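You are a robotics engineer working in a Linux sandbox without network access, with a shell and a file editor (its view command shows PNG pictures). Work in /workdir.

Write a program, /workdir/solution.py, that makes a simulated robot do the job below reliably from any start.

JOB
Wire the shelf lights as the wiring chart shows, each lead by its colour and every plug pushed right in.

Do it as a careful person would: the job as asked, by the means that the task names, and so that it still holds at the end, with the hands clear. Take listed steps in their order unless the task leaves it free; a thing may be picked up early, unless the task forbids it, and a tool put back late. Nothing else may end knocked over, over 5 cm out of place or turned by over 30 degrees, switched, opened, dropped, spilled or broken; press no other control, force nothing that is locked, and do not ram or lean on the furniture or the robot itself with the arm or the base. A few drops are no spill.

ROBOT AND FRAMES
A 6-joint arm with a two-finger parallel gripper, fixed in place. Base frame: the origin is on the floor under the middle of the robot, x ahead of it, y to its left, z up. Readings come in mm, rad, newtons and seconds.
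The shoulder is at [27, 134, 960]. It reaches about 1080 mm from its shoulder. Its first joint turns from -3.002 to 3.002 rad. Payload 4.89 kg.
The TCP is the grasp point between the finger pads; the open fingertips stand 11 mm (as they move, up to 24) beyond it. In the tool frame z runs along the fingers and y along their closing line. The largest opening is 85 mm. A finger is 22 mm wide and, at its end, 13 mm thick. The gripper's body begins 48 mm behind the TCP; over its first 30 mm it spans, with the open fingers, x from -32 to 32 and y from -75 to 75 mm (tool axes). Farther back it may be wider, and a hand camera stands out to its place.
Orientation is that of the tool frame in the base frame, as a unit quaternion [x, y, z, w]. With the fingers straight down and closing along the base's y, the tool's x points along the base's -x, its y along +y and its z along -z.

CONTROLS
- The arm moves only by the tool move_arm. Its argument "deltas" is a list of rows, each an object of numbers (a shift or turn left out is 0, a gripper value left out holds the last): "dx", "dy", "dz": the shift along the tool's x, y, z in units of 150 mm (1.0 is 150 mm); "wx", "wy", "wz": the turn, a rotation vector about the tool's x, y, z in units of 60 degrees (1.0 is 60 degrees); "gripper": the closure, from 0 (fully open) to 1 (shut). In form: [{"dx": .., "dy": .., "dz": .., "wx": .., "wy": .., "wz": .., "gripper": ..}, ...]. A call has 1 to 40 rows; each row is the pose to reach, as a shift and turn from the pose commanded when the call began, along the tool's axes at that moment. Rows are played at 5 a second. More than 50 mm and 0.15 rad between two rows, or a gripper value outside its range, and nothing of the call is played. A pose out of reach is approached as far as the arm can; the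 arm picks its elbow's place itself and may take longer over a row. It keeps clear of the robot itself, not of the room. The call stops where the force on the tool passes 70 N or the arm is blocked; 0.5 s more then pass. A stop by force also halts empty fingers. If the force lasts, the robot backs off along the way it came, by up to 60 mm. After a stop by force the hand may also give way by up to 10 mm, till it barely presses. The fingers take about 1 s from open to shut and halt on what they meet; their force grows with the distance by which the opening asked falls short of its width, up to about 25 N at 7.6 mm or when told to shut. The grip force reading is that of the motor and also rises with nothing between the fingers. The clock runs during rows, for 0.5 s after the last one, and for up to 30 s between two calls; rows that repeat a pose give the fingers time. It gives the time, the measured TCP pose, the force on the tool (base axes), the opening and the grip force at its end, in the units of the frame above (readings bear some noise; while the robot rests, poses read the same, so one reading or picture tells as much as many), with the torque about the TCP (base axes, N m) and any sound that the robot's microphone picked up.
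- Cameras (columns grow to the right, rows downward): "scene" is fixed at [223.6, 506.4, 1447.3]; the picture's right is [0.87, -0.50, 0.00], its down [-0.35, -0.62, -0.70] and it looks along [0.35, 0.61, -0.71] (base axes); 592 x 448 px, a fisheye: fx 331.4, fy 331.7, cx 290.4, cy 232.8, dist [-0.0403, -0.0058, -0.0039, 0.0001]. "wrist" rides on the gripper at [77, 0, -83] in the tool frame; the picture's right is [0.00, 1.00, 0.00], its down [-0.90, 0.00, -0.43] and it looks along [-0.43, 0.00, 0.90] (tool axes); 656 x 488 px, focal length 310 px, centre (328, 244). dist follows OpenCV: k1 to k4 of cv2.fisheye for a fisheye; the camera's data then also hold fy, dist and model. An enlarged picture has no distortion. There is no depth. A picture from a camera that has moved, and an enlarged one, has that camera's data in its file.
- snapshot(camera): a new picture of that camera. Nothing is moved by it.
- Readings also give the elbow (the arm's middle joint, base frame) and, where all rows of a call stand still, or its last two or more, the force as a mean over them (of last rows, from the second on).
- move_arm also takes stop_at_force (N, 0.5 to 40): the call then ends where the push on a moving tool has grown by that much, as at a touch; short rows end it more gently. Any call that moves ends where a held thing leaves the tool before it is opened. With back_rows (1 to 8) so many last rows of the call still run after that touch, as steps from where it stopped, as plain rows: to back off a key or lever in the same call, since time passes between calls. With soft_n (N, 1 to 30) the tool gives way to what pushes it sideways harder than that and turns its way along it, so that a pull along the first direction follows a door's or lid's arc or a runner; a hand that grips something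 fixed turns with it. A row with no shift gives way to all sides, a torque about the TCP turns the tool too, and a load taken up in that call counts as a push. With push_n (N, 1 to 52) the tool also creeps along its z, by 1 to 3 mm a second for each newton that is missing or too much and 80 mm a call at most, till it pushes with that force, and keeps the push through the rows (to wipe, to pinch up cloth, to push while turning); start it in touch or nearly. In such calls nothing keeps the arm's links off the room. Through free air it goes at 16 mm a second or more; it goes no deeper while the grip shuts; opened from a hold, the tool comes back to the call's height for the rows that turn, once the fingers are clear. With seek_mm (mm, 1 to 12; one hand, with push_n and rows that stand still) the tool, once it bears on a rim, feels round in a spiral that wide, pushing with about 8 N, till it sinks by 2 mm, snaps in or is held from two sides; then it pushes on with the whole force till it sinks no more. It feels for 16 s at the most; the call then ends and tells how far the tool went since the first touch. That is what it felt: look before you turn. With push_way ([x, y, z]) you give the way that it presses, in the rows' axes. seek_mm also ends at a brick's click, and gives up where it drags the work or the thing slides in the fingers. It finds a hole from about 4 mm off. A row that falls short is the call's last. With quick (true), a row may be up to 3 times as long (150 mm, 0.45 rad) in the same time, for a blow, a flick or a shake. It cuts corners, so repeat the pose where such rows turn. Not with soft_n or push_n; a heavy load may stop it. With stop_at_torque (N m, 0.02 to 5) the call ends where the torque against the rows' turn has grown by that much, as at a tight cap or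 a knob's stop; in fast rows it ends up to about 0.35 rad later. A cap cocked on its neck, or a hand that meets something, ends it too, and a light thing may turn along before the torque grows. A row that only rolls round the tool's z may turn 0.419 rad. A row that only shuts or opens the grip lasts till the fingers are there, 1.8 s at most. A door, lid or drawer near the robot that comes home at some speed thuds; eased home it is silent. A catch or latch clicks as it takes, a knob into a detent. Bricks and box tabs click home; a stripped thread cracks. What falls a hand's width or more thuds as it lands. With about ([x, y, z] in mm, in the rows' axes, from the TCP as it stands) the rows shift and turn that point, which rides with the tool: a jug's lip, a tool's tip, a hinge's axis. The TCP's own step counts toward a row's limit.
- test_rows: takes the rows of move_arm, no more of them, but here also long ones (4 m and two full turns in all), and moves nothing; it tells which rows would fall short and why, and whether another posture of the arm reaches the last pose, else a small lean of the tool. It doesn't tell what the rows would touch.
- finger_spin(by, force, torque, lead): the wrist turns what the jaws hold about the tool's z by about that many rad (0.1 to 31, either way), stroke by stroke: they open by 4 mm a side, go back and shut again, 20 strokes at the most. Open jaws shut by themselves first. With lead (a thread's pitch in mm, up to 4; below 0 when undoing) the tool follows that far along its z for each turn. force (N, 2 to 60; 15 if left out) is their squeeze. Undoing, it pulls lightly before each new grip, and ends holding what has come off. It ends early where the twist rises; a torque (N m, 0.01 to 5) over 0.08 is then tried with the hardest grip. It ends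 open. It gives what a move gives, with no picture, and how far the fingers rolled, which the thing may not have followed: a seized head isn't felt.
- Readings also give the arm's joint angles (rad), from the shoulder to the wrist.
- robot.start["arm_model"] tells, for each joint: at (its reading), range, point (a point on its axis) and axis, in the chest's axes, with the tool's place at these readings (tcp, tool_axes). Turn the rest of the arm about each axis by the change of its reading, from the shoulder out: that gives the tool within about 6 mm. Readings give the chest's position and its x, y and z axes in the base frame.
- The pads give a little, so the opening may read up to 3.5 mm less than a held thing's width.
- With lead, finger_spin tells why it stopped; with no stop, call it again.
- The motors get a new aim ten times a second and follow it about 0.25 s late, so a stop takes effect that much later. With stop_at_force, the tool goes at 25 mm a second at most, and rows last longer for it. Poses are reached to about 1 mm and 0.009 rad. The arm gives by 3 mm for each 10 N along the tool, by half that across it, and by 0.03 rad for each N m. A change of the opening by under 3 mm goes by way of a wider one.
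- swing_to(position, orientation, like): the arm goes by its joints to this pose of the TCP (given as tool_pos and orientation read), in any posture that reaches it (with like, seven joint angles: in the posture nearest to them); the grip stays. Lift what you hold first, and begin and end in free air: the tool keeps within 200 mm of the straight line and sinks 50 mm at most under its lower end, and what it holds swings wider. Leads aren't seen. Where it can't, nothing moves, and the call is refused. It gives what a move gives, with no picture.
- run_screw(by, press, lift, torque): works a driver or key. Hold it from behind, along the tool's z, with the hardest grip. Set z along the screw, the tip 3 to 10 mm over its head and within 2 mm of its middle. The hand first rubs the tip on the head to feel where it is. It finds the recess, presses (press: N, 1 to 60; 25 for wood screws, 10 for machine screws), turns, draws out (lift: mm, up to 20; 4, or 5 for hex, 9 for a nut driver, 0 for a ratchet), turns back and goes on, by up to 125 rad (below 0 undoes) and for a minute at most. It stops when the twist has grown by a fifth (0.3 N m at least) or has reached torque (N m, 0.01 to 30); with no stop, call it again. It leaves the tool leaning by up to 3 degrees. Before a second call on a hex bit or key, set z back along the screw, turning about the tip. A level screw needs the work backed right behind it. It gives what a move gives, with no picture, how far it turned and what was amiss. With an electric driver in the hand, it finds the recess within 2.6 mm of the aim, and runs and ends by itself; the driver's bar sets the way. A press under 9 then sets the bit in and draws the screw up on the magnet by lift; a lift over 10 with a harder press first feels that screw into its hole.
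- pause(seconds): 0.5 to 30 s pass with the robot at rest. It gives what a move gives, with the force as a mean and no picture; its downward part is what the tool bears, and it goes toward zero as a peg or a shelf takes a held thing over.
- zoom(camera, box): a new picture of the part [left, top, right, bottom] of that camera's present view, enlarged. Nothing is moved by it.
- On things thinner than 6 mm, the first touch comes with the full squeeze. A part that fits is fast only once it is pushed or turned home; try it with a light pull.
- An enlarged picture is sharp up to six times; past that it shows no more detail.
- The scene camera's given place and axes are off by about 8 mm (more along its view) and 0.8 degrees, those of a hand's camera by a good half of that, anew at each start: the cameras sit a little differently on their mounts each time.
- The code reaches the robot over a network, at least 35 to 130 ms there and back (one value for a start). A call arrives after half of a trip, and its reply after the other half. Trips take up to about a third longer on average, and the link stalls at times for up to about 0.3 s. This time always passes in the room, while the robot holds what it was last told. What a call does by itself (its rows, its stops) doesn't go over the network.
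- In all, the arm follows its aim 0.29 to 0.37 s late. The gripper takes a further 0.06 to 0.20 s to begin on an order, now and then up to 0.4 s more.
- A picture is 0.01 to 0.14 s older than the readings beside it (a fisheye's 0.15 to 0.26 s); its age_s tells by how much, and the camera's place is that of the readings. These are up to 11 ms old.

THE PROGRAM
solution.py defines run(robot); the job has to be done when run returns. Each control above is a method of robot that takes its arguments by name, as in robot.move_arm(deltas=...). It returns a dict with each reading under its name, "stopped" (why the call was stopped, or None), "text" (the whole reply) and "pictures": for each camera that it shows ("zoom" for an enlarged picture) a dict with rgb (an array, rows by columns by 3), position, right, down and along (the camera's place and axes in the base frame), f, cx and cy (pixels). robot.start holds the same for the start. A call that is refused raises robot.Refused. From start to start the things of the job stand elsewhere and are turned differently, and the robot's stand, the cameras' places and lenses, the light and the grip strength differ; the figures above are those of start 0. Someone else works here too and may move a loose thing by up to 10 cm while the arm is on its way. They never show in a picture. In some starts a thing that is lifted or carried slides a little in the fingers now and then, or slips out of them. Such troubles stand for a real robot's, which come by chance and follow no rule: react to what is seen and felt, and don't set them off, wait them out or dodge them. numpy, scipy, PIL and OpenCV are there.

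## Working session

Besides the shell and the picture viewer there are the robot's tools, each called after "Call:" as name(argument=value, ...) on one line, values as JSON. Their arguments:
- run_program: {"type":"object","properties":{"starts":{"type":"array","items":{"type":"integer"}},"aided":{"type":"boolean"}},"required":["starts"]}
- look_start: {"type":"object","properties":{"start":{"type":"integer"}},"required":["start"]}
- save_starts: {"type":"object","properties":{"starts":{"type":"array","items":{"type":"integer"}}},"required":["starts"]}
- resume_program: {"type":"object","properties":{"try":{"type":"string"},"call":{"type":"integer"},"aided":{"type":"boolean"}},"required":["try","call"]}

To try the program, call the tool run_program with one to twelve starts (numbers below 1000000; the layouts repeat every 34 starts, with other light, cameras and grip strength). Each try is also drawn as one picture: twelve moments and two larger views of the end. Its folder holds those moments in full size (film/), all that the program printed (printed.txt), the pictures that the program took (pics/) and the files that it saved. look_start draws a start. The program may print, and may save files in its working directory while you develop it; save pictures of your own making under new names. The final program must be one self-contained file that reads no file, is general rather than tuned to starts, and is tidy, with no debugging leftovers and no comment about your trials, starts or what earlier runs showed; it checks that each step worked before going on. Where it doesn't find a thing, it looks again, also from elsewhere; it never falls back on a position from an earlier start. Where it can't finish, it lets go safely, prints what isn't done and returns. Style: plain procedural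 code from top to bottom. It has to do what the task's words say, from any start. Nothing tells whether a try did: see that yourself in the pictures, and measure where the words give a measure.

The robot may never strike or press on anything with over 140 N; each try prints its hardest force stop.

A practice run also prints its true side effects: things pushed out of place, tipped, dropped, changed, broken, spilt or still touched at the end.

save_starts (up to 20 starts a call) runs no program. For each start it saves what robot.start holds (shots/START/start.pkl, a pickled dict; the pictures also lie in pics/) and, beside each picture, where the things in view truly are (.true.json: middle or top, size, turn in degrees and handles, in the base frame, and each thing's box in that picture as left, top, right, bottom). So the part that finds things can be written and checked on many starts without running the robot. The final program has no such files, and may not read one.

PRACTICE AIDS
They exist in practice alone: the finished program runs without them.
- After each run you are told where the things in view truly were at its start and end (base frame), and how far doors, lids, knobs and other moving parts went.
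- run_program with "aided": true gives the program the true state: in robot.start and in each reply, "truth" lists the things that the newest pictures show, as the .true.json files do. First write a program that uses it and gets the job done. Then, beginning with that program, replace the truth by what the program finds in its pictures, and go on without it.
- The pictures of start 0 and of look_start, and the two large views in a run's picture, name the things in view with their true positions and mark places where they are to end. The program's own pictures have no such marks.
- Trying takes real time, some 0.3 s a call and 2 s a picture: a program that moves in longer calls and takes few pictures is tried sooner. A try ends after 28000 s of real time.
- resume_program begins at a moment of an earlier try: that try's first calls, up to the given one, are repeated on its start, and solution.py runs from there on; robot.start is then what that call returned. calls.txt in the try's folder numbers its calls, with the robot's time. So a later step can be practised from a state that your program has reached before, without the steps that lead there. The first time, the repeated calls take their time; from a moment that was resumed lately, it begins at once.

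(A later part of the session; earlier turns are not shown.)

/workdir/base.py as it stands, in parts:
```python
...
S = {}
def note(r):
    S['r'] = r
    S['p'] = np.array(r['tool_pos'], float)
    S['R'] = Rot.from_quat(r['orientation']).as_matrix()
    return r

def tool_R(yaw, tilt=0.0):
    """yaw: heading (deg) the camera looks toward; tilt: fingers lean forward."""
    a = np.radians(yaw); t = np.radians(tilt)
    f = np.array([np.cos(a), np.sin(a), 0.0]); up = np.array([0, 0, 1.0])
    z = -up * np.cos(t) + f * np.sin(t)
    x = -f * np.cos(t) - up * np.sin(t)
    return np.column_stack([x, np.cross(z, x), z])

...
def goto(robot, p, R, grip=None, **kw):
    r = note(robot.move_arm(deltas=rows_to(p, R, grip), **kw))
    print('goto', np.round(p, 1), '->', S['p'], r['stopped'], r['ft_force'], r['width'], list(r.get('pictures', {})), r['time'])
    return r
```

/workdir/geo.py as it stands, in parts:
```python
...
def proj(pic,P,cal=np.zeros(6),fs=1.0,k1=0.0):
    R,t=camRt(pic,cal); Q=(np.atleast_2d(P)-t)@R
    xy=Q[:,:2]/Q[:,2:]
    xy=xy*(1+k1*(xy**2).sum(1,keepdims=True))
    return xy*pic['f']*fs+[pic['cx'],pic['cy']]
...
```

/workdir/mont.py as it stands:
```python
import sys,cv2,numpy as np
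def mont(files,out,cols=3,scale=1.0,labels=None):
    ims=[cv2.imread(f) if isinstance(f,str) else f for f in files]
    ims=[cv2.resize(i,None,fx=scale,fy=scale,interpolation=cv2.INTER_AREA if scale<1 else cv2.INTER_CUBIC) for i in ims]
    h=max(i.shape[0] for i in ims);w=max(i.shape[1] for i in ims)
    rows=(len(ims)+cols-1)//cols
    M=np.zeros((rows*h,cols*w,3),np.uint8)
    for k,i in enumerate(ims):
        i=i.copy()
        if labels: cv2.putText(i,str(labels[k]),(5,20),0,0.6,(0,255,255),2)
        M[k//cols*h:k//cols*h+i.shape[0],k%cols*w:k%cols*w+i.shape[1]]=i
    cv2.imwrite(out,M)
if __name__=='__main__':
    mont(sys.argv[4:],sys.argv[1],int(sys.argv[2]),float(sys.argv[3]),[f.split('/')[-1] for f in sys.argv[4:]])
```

Call:
run_program(starts=[0])

```text
start 0: the program ran to its end; ended at 68 s after 64 calls; force stops 0; side effects: sl red lead b is still touched; picture: runs/006_start0/film.png
truly, at the start (base frame, mm): red lead middle [224.0, 592.0, 743.0]; red plug middle [150.0, 699.0, 747.0], turned -3.0 degrees; red plug middle [310.0, 690.0, 747.0], turned -3.0 degrees; black lead middle [500.0, 495.0, 740.0]; black plug middle [479.0, 614.0, 748.0], turned -23.0 degrees; black plug middle [600.0, 561.0, 747.0], turned -23.0 degrees; blue lead middle [-26.0, 542.0, 743.0]; blue plug middle [-84.0, 635.0, 747.0], turned 2.0 degrees; blue plug middle [26.0, 640.0, 747.0], turned 2.0 degrees; yellow lead middle [95.0, 540.0, 743.0]; yellow plug middle [104.0, 639.0, 747.0], turned -29.0 degrees; yellow plug middle [175.0, 600.0, 747.0], turned -29.0 degrees; green lead middle [481.0, 590.0, 743.0]; green plug middle [434.0, 677.0, 747.0], turned 5.0 degrees; green plug middle [514.0, 683.0, 747.0], turned 5.0 degrees
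truly, at the end (base frame, mm): red lead middle [224.0, 594.0, 751.0]; red plug middle [150.0, 699.0, 747.0], turned -3.0 degrees; red plug middle [309.0, 691.0, 778.0], turned -3.0 degrees; black lead middle [500.0, 495.0, 740.0]; black plug middle [479.0, 614.0, 748.0], turned -23.0 degrees; black plug middle [600.0, 561.0, 747.0], turned -23.0 degrees; blue lead middle [-26.0, 542.0, 743.0]; blue plug middle [-84.0, 635.0, 747.0], turned 2.0 degrees; blue plug middle [26.0, 640.0, 747.0], turned 2.0 degrees; yellow lead middle [95.0, 540.0, 743.0]; yellow plug middle [104.0, 639.0, 747.0], turned -29.0 degrees; yellow plug middle [175.0, 600.0, 747.0], turned -29.0 degrees; green lead middle [481.0, 590.0, 743.0]; green plug middle [434.0, 677.0, 747.0], turned 5.0 degrees; green plug middle [514.0, 683.0, 747.0], turned 5.0 degrees; wiring chart middle [335.0, 990.0, 953.0], turned 2.0 degrees
along as the tool got [-0.3, 0.8, 0.0] 32.0 [] 56.9
time: 56.9
tool_pos: [380.2, 619.8, 763.0]
orientation: [-0.707, 0.707, 0.0, 0.0]
ft_force: [-0.3, 0.8, 0.0]
moment: [0.0, 0.0, 0.0]
width: 32.0
finger_force: 0.0
joint angles: [0.901, 0.761, 0.0, 1.541, 2.304, 1.571, -0.67]
elbow: [234.9, 234.8, 1268.0]
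joints allow a turn about the tool's z of: [3.665, -2.269]
chest position: [-0.1, -0.0, 960.1]
chest axes: [[1.0, 0.0, 0.0], [0.0, 1.0, 0.0], [0.0, 0.0, 1.0]]
stopped in row 1: the force on the tool changed by as much as was asked; the commanded pose now lies on the row's line, as far along as the tool got
goto [380 620 780] -> [379.5 620.5 779.9] None [0.1, 0.0, -0.3] 15.1 [] 58.3
goto [380 620 750] -> [379.1 619.3 766.6] stopped in row 1: the force on the tool changed by as much as was asked; the commanded pose now lies on the row's line, as far along as the tool got [0.6, 0.3, 0.9] 15.1 [] 59.9
time: 59.9
tool_pos: [379.1, 619.3, 766.6]
orientation: [-0.694, 0.695, 0.135, 0.134]
ft_force: [0.6, 0.3, 0.9]
moment: [0.04, -0.03, -0.01]
width: 15.1
finger_force: 0.0
joint angles: [0.81, 0.714, 0.0, 1.805, 2.801, 1.309, -0.723]
elbow: [248.3, 205.7, 1282.2]
joints allow a turn about the tool's z of: [3.665, -2.269]
chest position: [-0.1, -0.0, 960.1]
chest axes: [[1.0, 0.0, 0.0], [0.0, 1.0, 0.0], [0.0, 0.0, 1.0]]
stopped in row 1: the force on the tool changed by as much as was asked; the commanded pose now lies on the row's line, as far along as the tool got
goto [380 620 800] -> [379.5 620.2 799.7] None [0.2, -0.7, -0.1] 33.9 [] 61.5
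goto [309.6 682.5 798.6] -> [309.9 682.6 798.8] None [0.5, -0.2, 0.2] 33.9 [] 62.8
goto [309.6 682.5 766.6] -> [310.3 682.7 766.8] None [0.2, 0.3, -0.1] 33.9 [] 63.9
goto [309.6 682.5 758.6] -> [310.3 682.3 765.8] stopped in row 1: the force on the tool changed by as much as was asked; the commanded pose now lies on the row's line, as far along as the tool got [-0.8, 0.4, -0.2] 33.9 [] 64.9
time: 66.5
tool_pos: [310.4, 682.3, 766.8]
orientation: [-0.676, 0.711, 0.133, 0.14]
ft_force: [0.2, -0.5, 1.6]
mean force: [-0.16, -0.21, 1.98]
moment: [-0.02, -0.02, 0.01]
width: 15.3
finger_force: 24.9
joint angles: [0.967, 0.759, 0.0, 1.728, 2.82, 1.372, -0.52]
elbow: [219.7, 248.1, 1269.7]
joints allow a turn about the tool's z of: [3.491, -2.443]
chest position: [-0.1, -0.1, 960.1]
chest axes: [[1.0, 0.0, 0.0], [0.0, 1.0, 0.0001], [0.0, -0.0001, 1.0]]
goto [309.6 682.5 798.6] -> [308.4 683.3 797.1] None [0.3, 0.0, -0.4] 15.3 [] 67.6
```

```bash
cd /workdir; grep -E '^(zero|pause|small|grip|goto \[380)' runs/006_start0/printed.txt | cut -c1-110; python3 -c "
from mont import *
import pickle
L=pickle.load(open('runs/006_start0/log.pkl','rb'))
ims=[cv2.rotate(l['pic']['rgb'][...,::-1].copy(),cv2.ROTATE_180) for l in L]
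k=[1,3,5,7,9,11,12,14,15,16,18,20]
mont([ims[i] for i in k],'v/a.png',4,0.75,k)"
```

```text
goto [380 620 800] -> [380.5 619.2 800.8] None [-1.1, 0.3, 0.9] 85.1 [] 26.6
zero [380.9 619.1 801. ] [0.707, -0.707, 0.0, -0.001]
zero [380.9 619.1 801. ] [0.707, -0.707, 0.0, -0.001]
zero [380.9 619.1 801. ] [0.707, -0.707, 0.0, -0.001]
zero [380.9 619.1 801. ] [0.707, -0.707, 0.0, -0.001]
zero5 [380.9 619.1 801. ] [0.707, -0.707, 0.0, -0.001]
zero5 [380.9 619.1 801. ] [0.707, -0.707, 0.0, -0.001]
pause [380.9 619.1 801. ] [0.707, -0.707, 0.0, -0.001]
pause [380.9 619.1 801. ] [0.707, -0.707, 0.0, -0.001]
small [380.  619.6 801. ] [0.707, -0.707, 0.0, -0.001]
small [380.1 619.6 801. ] [0.707, -0.707, 0.0, -0.001]
small [379.2 619.9 801.2] [0.707, -0.707, 0.0, -0.001]
small [379.2 619.9 801.2] [0.707, -0.707, 0.0, -0.001]
small [379.2 619.9 801.2] [0.707, -0.707, 0.0, -0.001]
grip 0.3 59.1 0.0 43.1
grip 0.5 42.4 0.1 44.5
grip 0.6 33.8 0.0 45.6
grip 0.7 25.2 0.1 46.9
grip 0.82 15.3 0.1 48.2
grip 1.0 0.0 19.7 49.6
grip 0.82 14.9 0.1 50.9
goto [380 620 780] -> [380.8 620.3 780.1] None [-0.4, 0.3, 1.2] 14.9 [] 51.9
goto [380 620 750] -> [380.2 619.9 764. ] stopped in row 1: the force on the tool changed by as much as was as
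goto [380 620 780] -> [379.1 620.1 780.2] None [0.5, 0.0, -0.7] 32.0 [] 55.2
goto [380 620 750] -> [380.2 619.8 763. ] stopped in row 1: the force on the tool changed by as much as was as
goto [380 620 780] -> [379.5 620.5 779.9] None [0.1, 0.0, -0.3] 15.1 [] 58.3
goto [380 620 750] -> [379.1 619.3 766.6] stopped in row 1: the force on the tool changed by as much as was as
goto [380 620 800] -> [379.5 620.2 799.7] None [0.2, -0.7, -0.1] 33.9 [] 61.5
```

View /workdir/v/a.png

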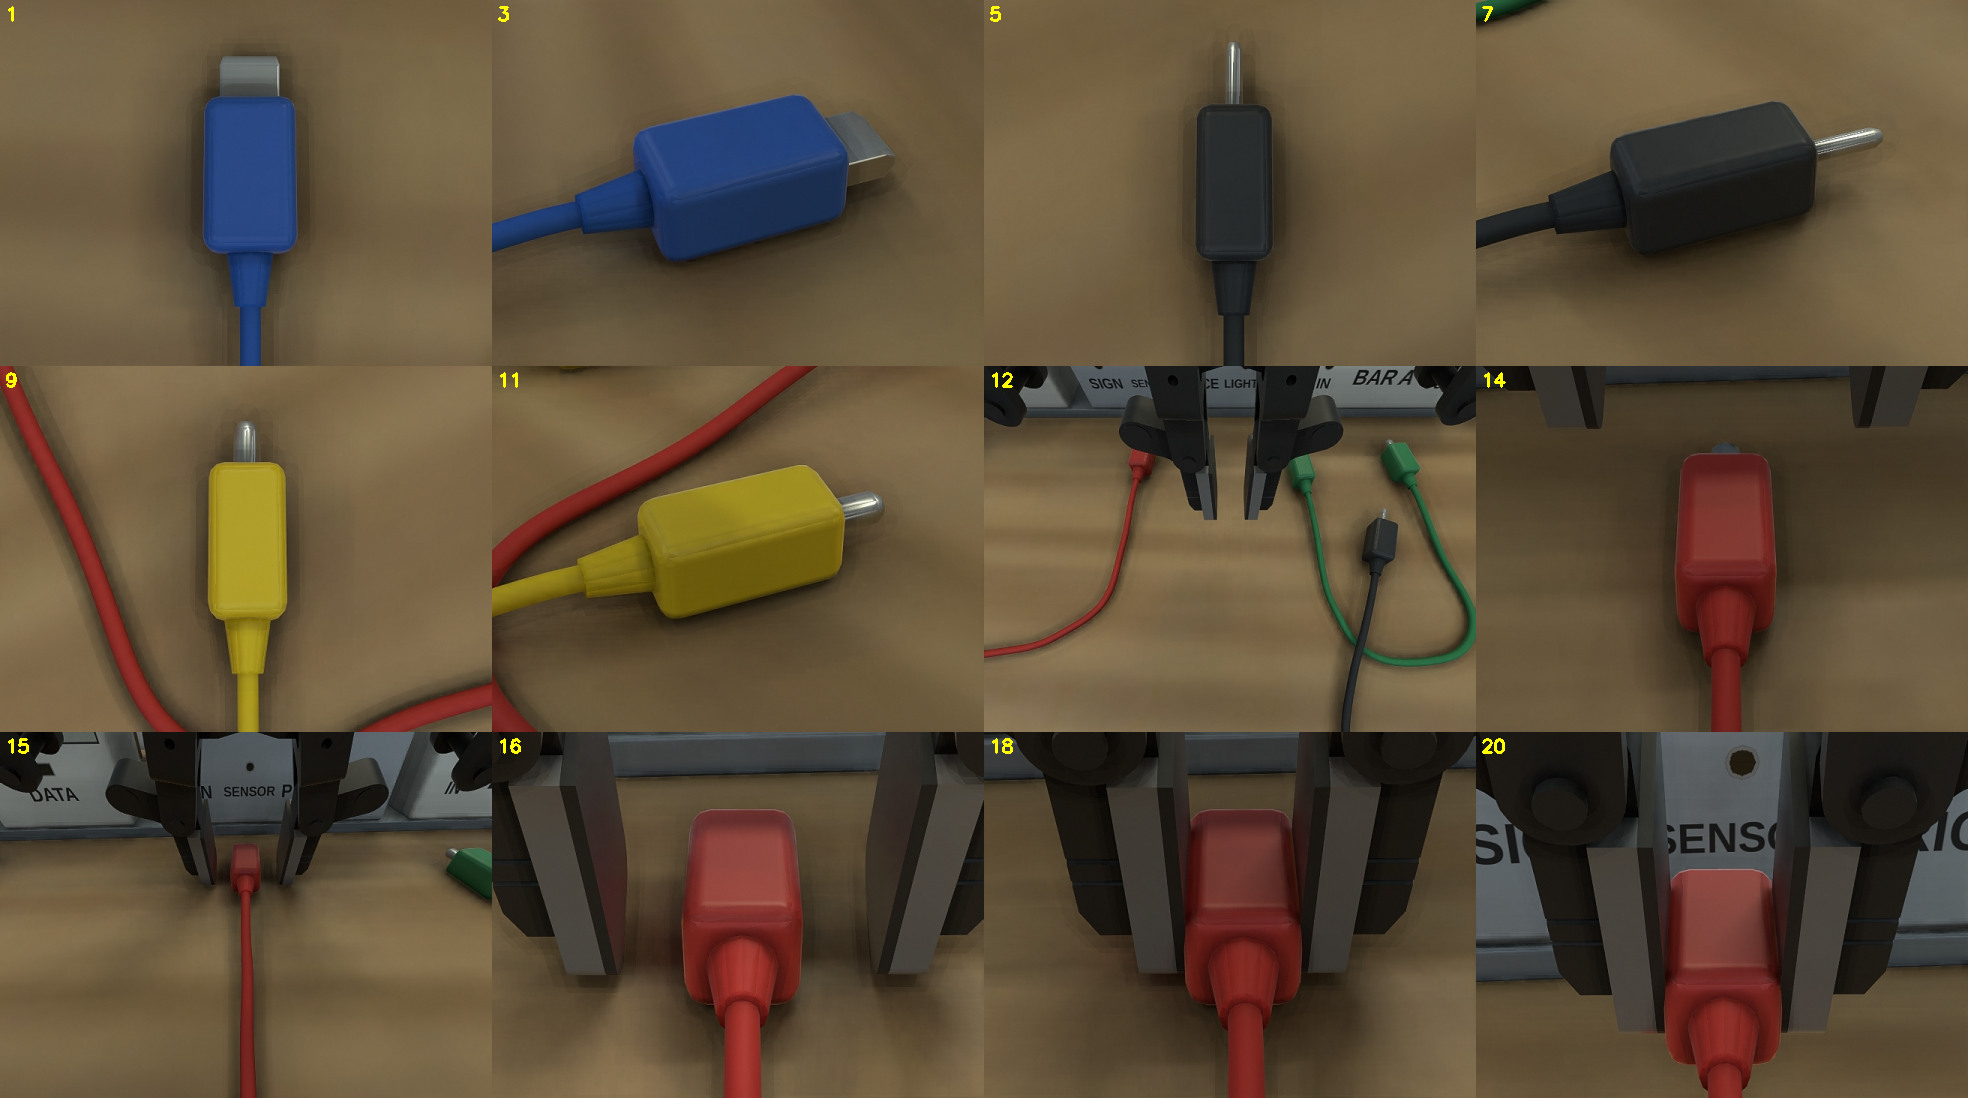

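```bash
cd /workdir; tail -4 runs/006_start0/calls.txt; cat base.py > solution.py; cat >> solution.py <<'E'

def run(robot):
    note(robot.start)
    note(robot.pause(seconds=0.5))
    R0=tool_R(87,22); off=R0.T@(np.array([310.4,690,747.5])-[310.4,682.3,766.8])
    R=tool_R(90,22); f=np.array([0,1.,0]); K=np.array([278.8,747.4,785.])
    home=K-f*15-R@off
    goto(robot,home-f*30,R); goto(robot,home-f*15,R)
    robot.zoom(camera='wrist',box=[246,200,410,322])
    def step(d,**kw):
        v=S['R'].T@(f*d)/150
        r=note(robot.move_arm(deltas=[dict(dx=v[0],dy=v[1],dz=v[2])]*3,**kw))
        print(d,(S['p']-home).round(1),r.get('mean force'),r['moment'],r['width'],r['stopped'],[k for k in r if 'sound' in k or 'heard' in k] , [l for l in r['text'].split('\n') if 'click' in l])
    for i in range(8): step(2)
    for i in range(6): step(1)
    robot.zoom(camera='wrist',box=[246,200,410,322])
    for i in range(12): step(-1)
    robot.zoom(camera='wrist',box=[246,200,410,322])
    for i in range(3): step(-3)
    goto(robot,home-f*15+[1.5,0,0],R)
    goto(robot,home+f*6+[1.5,0,0],R,stop_at_force=15); print(S['r']['text'])
    robot.zoom(camera='wrist',box=[246,200,410,322])
    note(robot.move_arm(deltas=[{'gripper':0.7}])); print(S['r']['text'])
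    robot.zoom(camera='wrist',box=[246,200,410,322])
    goto(robot,home+[0,-15,50],R)
    robot.zoom(camera='wrist',box=[246,100,410,222])
    goto(robot,home+[0,0,100],tool_R(90,-10),0)
    robot.snapshot(camera='wrist')
E
```

```text
61 66.7 s zoom
62 67.6 s move_arm
63 67.6 s snapshot
64 67.7 s zoom
```

Call:
resume_program(try="006_start0", call=62)

```text
start 0: the program ran to its end; ended at 116 s after 44 calls; force stops 0; side effects: none; picture: runs/007_start0/film.png
truly, at the start (base frame, mm): red lead middle [224.0, 592.0, 743.0]; red plug middle [150.0, 699.0, 747.0], turned -3.0 degrees; red plug middle [310.0, 690.0, 747.0], turned -3.0 degrees; black lead middle [500.0, 495.0, 740.0]; black plug middle [479.0, 614.0, 748.0], turned -23.0 degrees; black plug middle [600.0, 561.0, 747.0], turned -23.0 degrees; blue lead middle [-26.0, 542.0, 743.0]; blue plug middle [-84.0, 635.0, 747.0], turned 2.0 degrees; blue plug middle [26.0, 640.0, 747.0], turned 2.0 degrees; yellow lead middle [95.0, 540.0, 743.0]; yellow plug middle [104.0, 639.0, 747.0], turned -29.0 degrees; yellow plug middle [175.0, 600.0, 747.0], turned -29.0 degrees; green lead middle [481.0, 590.0, 743.0]; green plug middle [434.0, 677.0, 747.0], turned 5.0 degrees; green plug middle [514.0, 683.0, 747.0], turned 5.0 degrees
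truly, at the end (base frame, mm): red lead middle [219.0, 612.0, 745.0]; red plug middle [150.0, 699.0, 747.0], turned -4.0 degrees; red plug middle [280.0, 726.0, 774.0], turned 5.0 degrees; black lead middle [500.0, 495.0, 740.0]; black plug middle [479.0, 614.0, 748.0], turned -23.0 degrees; black plug middle [600.0, 561.0, 747.0], turned -23.0 degrees; blue lead middle [-26.0, 542.0, 743.0]; blue plug middle [-84.0, 635.0, 747.0], turned 2.0 degrees; blue plug middle [26.0, 640.0, 747.0], turned 2.0 degrees; yellow lead middle [95.0, 540.0, 743.0]; yellow plug middle [104.0, 639.0, 747.0], turned -29.0 degrees; yellow plug middle [175.0, 600.0, 747.0], turned -29.0 degrees; green lead middle [481.0, 590.0, 743.0]; green plug middle [434.0, 677.0, 747.0], turned 5.0 degrees; green plug middle [514.0, 683.0, 747.0], turned 5.0 degrees; wiring chart middle [335.0, 990.0, 953.0], turned 2.0 degrees
, -10.04, -1.35] [-0.14, 0.04, 0.01] 15.1 None [] []
-1 [-0.8  0.9 -1. ] [-4.99, -8.02, -1.4] [-0.13, 0.09, 0.11] 15.1 None [] []
-1 [-0.8  0.9 -1.1] [-4.22, -4.94, -1.8] [-0.11, 0.05, 0.12] 15.1 None [] []
-1 [-0.8  0.8 -1.1] [-3.93, -0.69, -2.42] [-0.04, 0.1, 0.11] 15.1 None [] []
-1 [-0.9  0.8 -1.2] [-3.35, 2.93, -2.6] [-0.01, 0.04, 0.08] 15.1 None [] []
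-1 [-0.9  0.7 -1.2] [-2.13, 5.51, -2.95] [-0.04, 0.01, 0.01] 15.1 None [] []
-1 [-0.9 -0.  -1.3] [-2.61, 7.99, -3.47] [0.08, 0.03, 0.1] 15.1 None [] []
-1 [-0.8 -0.8 -1.3] [-2.9, 8.16, -3.72] [0.05, 0.03, 0.12] 15.1 None [] []
-1 [-0.9 -1.6 -1.2] [-2.94, 7.82, -3.73] [0.06, 0.11, 0.08] 15.1 None [] []
-1 [-0.9 -2.6 -1.3] [-3.14, 8.43, -3.53] [0.04, 0.07, 0.08] 15.1 None [] []
-3 [-0.5 -8.1 -1.1] [-4.01, 0.96, -1.76] [-0.07, 0.07, 0.12] 15.1 None ['heard'] []
-3 [  0.9 -11.4   0. ] [-0.09, -0.43, 0.1] [-0.03, 0.04, -0.02] 15.1 None [] []
-3 [  0.4 -14.4  -0.1] [0.01, 0.04, 0.07] [-0.02, -0.01, 0.01] 15.1 None [] []
goto [280.7 709.7 804.3] -> [280.5 709.6 804. ] None [-0.7, -0.1, 0.3] 15.1 [] 109.7
goto [280.7 730.7 804.3] -> [278.6 717.9 803.6] stopped in row 1: the force on the tool changed by as much as was asked; the commanded pose now lies on the row's line, as far along as the tool got [-5.3, 0.6, -0.6] 15.1 [] 111.1
time: 111.1
tool_pos: [278.6, 717.9, 803.6]
orientation: [0.696, -0.693, -0.137, -0.129]
ft_force: [-5.3, 0.6, -0.6]
moment: [0.02, 0.13, 0.19]
width: 15.1
finger_force: 24.8
joint angles: [1.03, 0.731, 0.0, 1.635, 2.69, 1.37, -0.511]
elbow: [200.1, 245.7, 1276.0]
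joints allow a turn about the tool's z of: [3.491, -2.443]
chest position: [-0.2, -0.0, 960.1]
chest axes: [[1.0, 0.0, 0.0001], [0.0, 1.0, 0.0], [-0.0001, 0.0, 1.0]]
stopped in row 1: the force on the tool changed by as much as was asked; the commanded pose now lies on the row's line, as far along as the tool got
time: 112.9
tool_pos: [278.4, 717.8, 803.6]
orientation: [0.696, -0.693, -0.136, -0.129]
ft_force: [0.3, 0.1, -0.7]
mean force: [-0.18, -0.1, -0.09]
moment: [0.0, 0.02, -0.02]
width: 26.0
finger_force: 0.1
joint angles: [1.03, 0.73, 0.0, 1.635, 2.688, 1.37, -0.513]
elbow: [200.1, 245.7, 1276.0]
joints allow a turn about the tool's z of: [3.491, -2.443]
chest position: [-0.1, -0.0, 960.1]
chest axes: [[1.0, 0.0, 0.0], [0.0, 1.0, 0.0], [0.0, 0.0, 1.0]]
goto [279.2 709.7 854.3] -> [281.1 708.6 855.3] None [0.6, -0.9, 0.1] 26.0 [] 114.1
goto [279.2 724.7 904.3] -> [278.9 724.8 904.6] None [-0.2, -1.1, 0.1] 84.9 [] 115.9
```

```bash
cd /workdir; head -22 runs/007_start0/printed.txt | cut -c1-130; python3 -c "
from mont import *
import glob
fs=sorted(glob.glob('runs/007_start0/pics/*.png'))[-7:]
ims=[cv2.rotate(cv2.imread(f),cv2.ROTATE_180) for f in fs]
mont(ims,'v/a.png',4,0.6,[f[-12:] for f in fs])"
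```

```text
goto [279.2 694.7 804.3] -> [279.6 694.6 805.2] None [1.2, 0.7, -0.2] 15.2 [] 69.1
goto [279.2 709.7 804.3] -> [279.2 709.  804.8] None [0.2, -0.3, -0.5] 15.2 [] 70.0
2 [ -0.6 -14.    0.1] [0.09, 0.16, 0.08] [-0.02, -0.01, -0.01] 15.2 None [] []
2 [  0.8 -12.3   0.2] [-0.15, -0.09, -0.3] [0.02, 0.0, 0.02] 15.2 None [] []
2 [  0.8 -10.1   0.1] [0.12, 0.1, -0.26] [0.0, -0.03, 0.0] 15.2 None [] []
2 [ 0.1 -7.9  0. ] [-0.38, -0.92, -0.52] [-0.01, 0.04, 0.01] 15.2 None [] []
2 [-1.  -6.4 -0.9] [-2.94, -3.57, -1.91] [-0.13, 0.05, 0.1] 15.1 None [] []
2 [-0.7 -5.2 -1.2] [-3.68, -5.34, -2.01] [-0.1, 0.07, 0.1] 15.1 None [] []
2 [-0.6 -3.9 -0.8] [-4.74, -8.34, -1.39] [-0.23, 0.08, 0.11] 15.1 None [] []
2 [-1.  -1.4 -0.9] [-3.76, -8.29, -1.66] [-0.18, 0.06, 0.11] 15.1 None [] []
1 [-1. -1. -1.] [-3.4, -7.82, -1.45] [-0.18, 0.06, 0.11] 15.1 None [] []
1 [-0.9  0.5 -1. ] [-3.59, -7.62, -1.54] [-0.2, 0.07, 0.08] 15.1 None ['heard'] []
1 [-0.8  0.9 -0.9] [-4.75, -10.91, -1.36] [-0.21, 0.08, 0.06] 15.1 None [] []
1 [-0.9  1.  -0.9] [-3.5, -13.77, -0.96] [-0.21, 0.05, 0.02] 15.1 None [] []
1 [-0.9  1.  -0.8] [-4.09, -16.58, -0.44] [-0.25, 0.1, 0.08] 15.1 None [] []
1 [-0.9  1.  -0.8] [-4.0, -16.61, -0.21] [-0.24, 0.1, 0.05] 15.1 None [] []
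-1 [-0.9  1.  -0.8] [-4.22, -16.96, -0.27] [-0.26, 0.08, 0.11] 15.1 None [] []
-1 [-0.9  1.  -0.9] [-4.88, -12.78, -1.19] [-0.19, 0.1, 0.05] 15.1 None [] []
-1 [-0.9  0.9 -1. ] [-3.47, -10.04, -1.35] [-0.14, 0.04, 0.01] 15.1 None [] []
-1 [-0.8  0.9 -1. ] [-4.99, -8.02, -1.4] [-0.13, 0.09, 0.11] 15.1 None [] []
-1 [-0.8  0.9 -1.1] [-4.22, -4.94, -1.8] [-0.11, 0.05, 0.12] 15.1 None [] []
-1 [-0.8  0.8 -1.1] [-3.93, -0.69, -2.42] [-0.04, 0.1, 0.11] 15.1 None [] []
```

View /workdir/v/a.png

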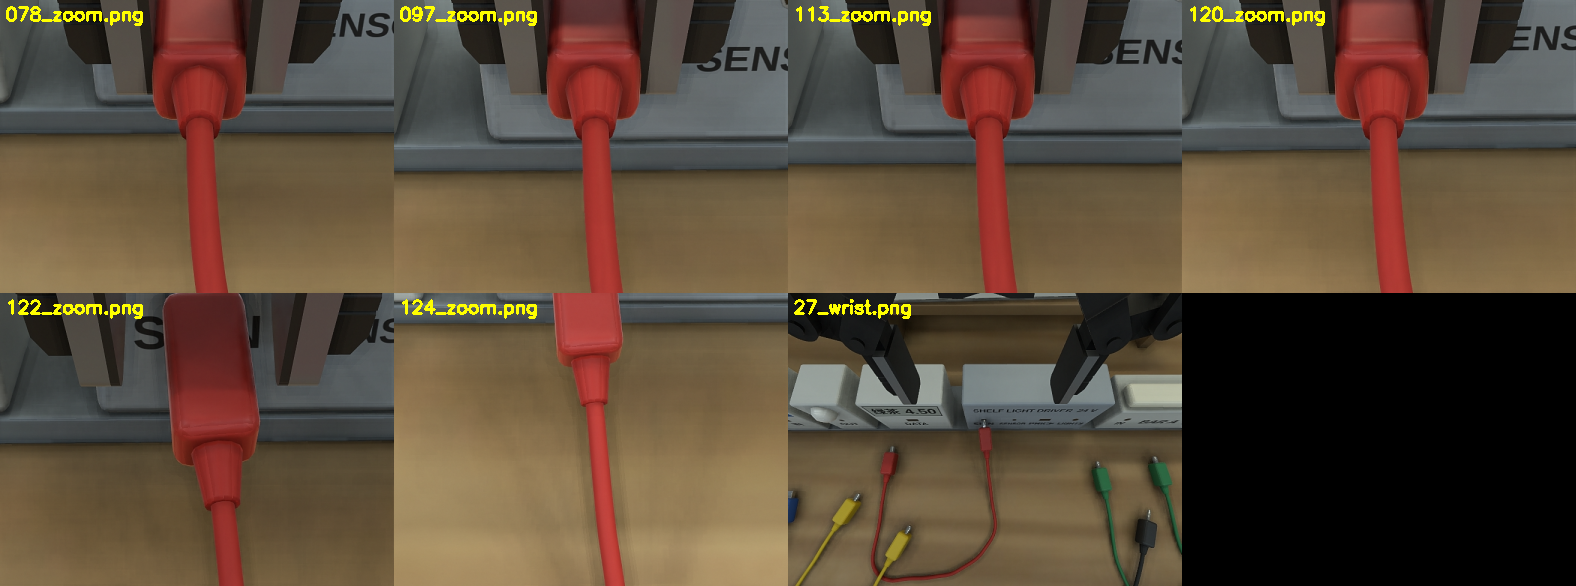

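```bash
cd /workdir; python3 - <<'E'
from geo import *
import json
rows={}
for i in range(34):
    d=pickle.load(open(f'shots/{i}/start.pkl','rb')); pic=d['pictures']['wrist']
    t=json.load(open(f'shots/{i}/pics/000_wrist.true.json'))['things']
    im=pic['rgb'].astype(np.float32)
    line=[]
    tab=[]; got={}
    for x in t:
        if 'bottle' in x['name'] or 'ticket' in x['name']: print(i,x['name'],x['centre'],x['size'])
        if 'plug' in x['name'] and 'box' in x:
            u,v=proj(pic,np.array(x['centre']))[0]
            if not(15<u<640 and 15<v<290): continue
            u=int(round(u));v=int(round(v))
            got.setdefault(x['name'][:-5],[]).append(np.median(im[v-1:v+2,u-1:u+2].reshape(-1,3),0))
            tab.append(im[v-15:v+16,u-15:u+16].reshape(-1,3))
    if tab:
        T=np.median(np.vstack(tab),0); lc=lambda c:np.array([np.log((c[0]+6)/(c[1]+6)),np.log((c[2]+6)/(c[1]+6)),np.log(c.mean()+6)])
        rows.setdefault('table',[]).append(np.r_[lc(T),T])
        for k,v in got.items():
            for c in v: rows.setdefault(k,[]).append(np.r_[lc(c)-lc(T),c])
np.set_printoptions(suppress=True,precision=2)
for k,v in rows.items():
    v=np.array(v); print(k,len(v),'\n',np.percentile(v,[0,10,50,90,100],axis=0))
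E
grep -h -o '{"name": "\(pomelo\|bottle\|energy\)[^}]*}' shots/*/pics/*scene.true.json | cut -c1-110| head -5
```

```text
6 energy row ticket [-65.0, 508.0, 769.0] [64.0, 3.0, 46.0]
7 bottle cap [-238.0, 640.0, 910.0] [39.0, 39.0, 16.0]
10 bottle cap [-138.0, 590.0, 910.0] [39.0, 39.0, 16.0]
10 pomelo tea bottle [-138.0, 590.0, 827.0] [59.0, 59.0, 175.0]
20 bottle cap [-238.0, 690.0, 910.0] [39.0, 39.0, 16.0]
22 bottle cap [-138.0, 640.0, 910.0] [39.0, 39.0, 16.0]
25 bottle cap [-188.0, 590.0, 910.0] [39.0, 39.0, 16.0]
25 energy row ticket [-165.0, 508.0, 769.0] [64.0, 3.0, 46.0]
25 bottle cap [-188.0, 685.0, 933.0] [33.0, 33.0, 16.0]
25 pomelo tea bottle [-188.0, 590.0, 827.0] [59.0, 59.0, 175.0]
30 bottle cap [-188.0, 690.0, 910.0] [39.0, 39.0, 16.0]
32 bottle cap [-188.0, 690.0, 910.0] [39.0, 39.0, 16.0]
33 pomelo tea bottle [-88.0, 590.0, 827.0] [59.0, 59.0, 175.0]
table 34 
 [[  0.11  -0.51   4.06  67.    52.    35.  ]
 [  0.14  -0.47   4.18  78.3   59.3   39.9 ]
 [  0.23  -0.36   4.35  92.    74.    49.  ]
 [  0.27  -0.2    4.46 104.4   82.    57.  ]
 [  0.31  -0.13   4.53 114.    87.    68.  ]]
black 8 
 [[-0.29  0.23 -1.13 20.   20.   20.  ]
 [-0.25  0.26 -0.73 33.3  33.3  31.9 ]
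 [-0.2   0.3  -0.47 44.   43.5  41.5 ]
 [-0.13  0.39 -0.27 50.3  52.   49.5 ]
 [-0.11  0.43 -0.21 58.   59.   53.  ]]
red 40 
 [[  0.27   0.08  -0.67  65.    13.     8.  ]
 [  0.57   0.14  -0.15 100.2   32.9   28.8 ]
 [  0.68   0.23   0.03 130.    49.    41.  ]
 [  0.76   0.32   0.14 146.3   58.    48.  ]
 [  1.03   0.37   0.18 156.    64.    53.  ]]
yellow 45 
 [[ -0.13  -1.35  -0.2   91.    73.    11.  ]
 [ -0.11  -1.01   0.16 124.4  100.2   23.4 ]
 [ -0.07  -0.84   0.4  153.   131.    35.  ]
 [ -0.03  -0.7    0.48 177.   152.6   44.  ]
 [  0.03  -0.6    0.54 184.   156.    49.  ]]
green 29 
 [[ -1.18  -0.19  -0.76  13.    40.    19.  ]
 [ -0.98  -0.16  -0.56  23.    62.4   35.  ]
 [ -0.84  -0.04  -0.04  50.    95.    61.  ]
 [ -0.68   0.06   0.1   56.8  107.    68.2 ]
 [ -0.63   0.06   0.17  72.   114.    73.  ]]
blue 24 
 [[ -0.81   0.51  -0.24  27.    47.    82.  ]
 [ -0.73   0.66  -0.06  28.    51.3   92.6 ]
 [ -0.64   0.85   0.06  37.5   63.   117.5 ]
 [ -0.59   0.98   0.11  49.7   77.   135.4 ]
 [ -0.17   1.     0.24  59.    78.   138.  ]]
{"name": "bottle cap", "centre": [-138.0, 590.0, 910.0], "size": [39.0, 39.0, 16.0], "yaw": -105.0, "tilt": 0,
{"name": "pomelo tea bottle", "centre": [-138.0, 590.0, 827.0], "size": [59.0, 59.0, 175.0], "yaw": -105.0, "t
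{"name": "bottle cap", "centre": [-238.0, 690.0, 910.0], "size": [39.0, 39.0, 16.0], "yaw": -105.0, "tilt": 0,
{"name": "bottle cap", "centre": [-138.0, 640.0, 910.0], "size": [39.0, 39.0, 16.0], "yaw": -105.0, "tilt": 0,
{"name": "bottle cap", "centre": [-188.0, 590.0, 910.0], "size": [39.0, 39.0, 16.0], "yaw": -105.0, "tilt": 0,
```

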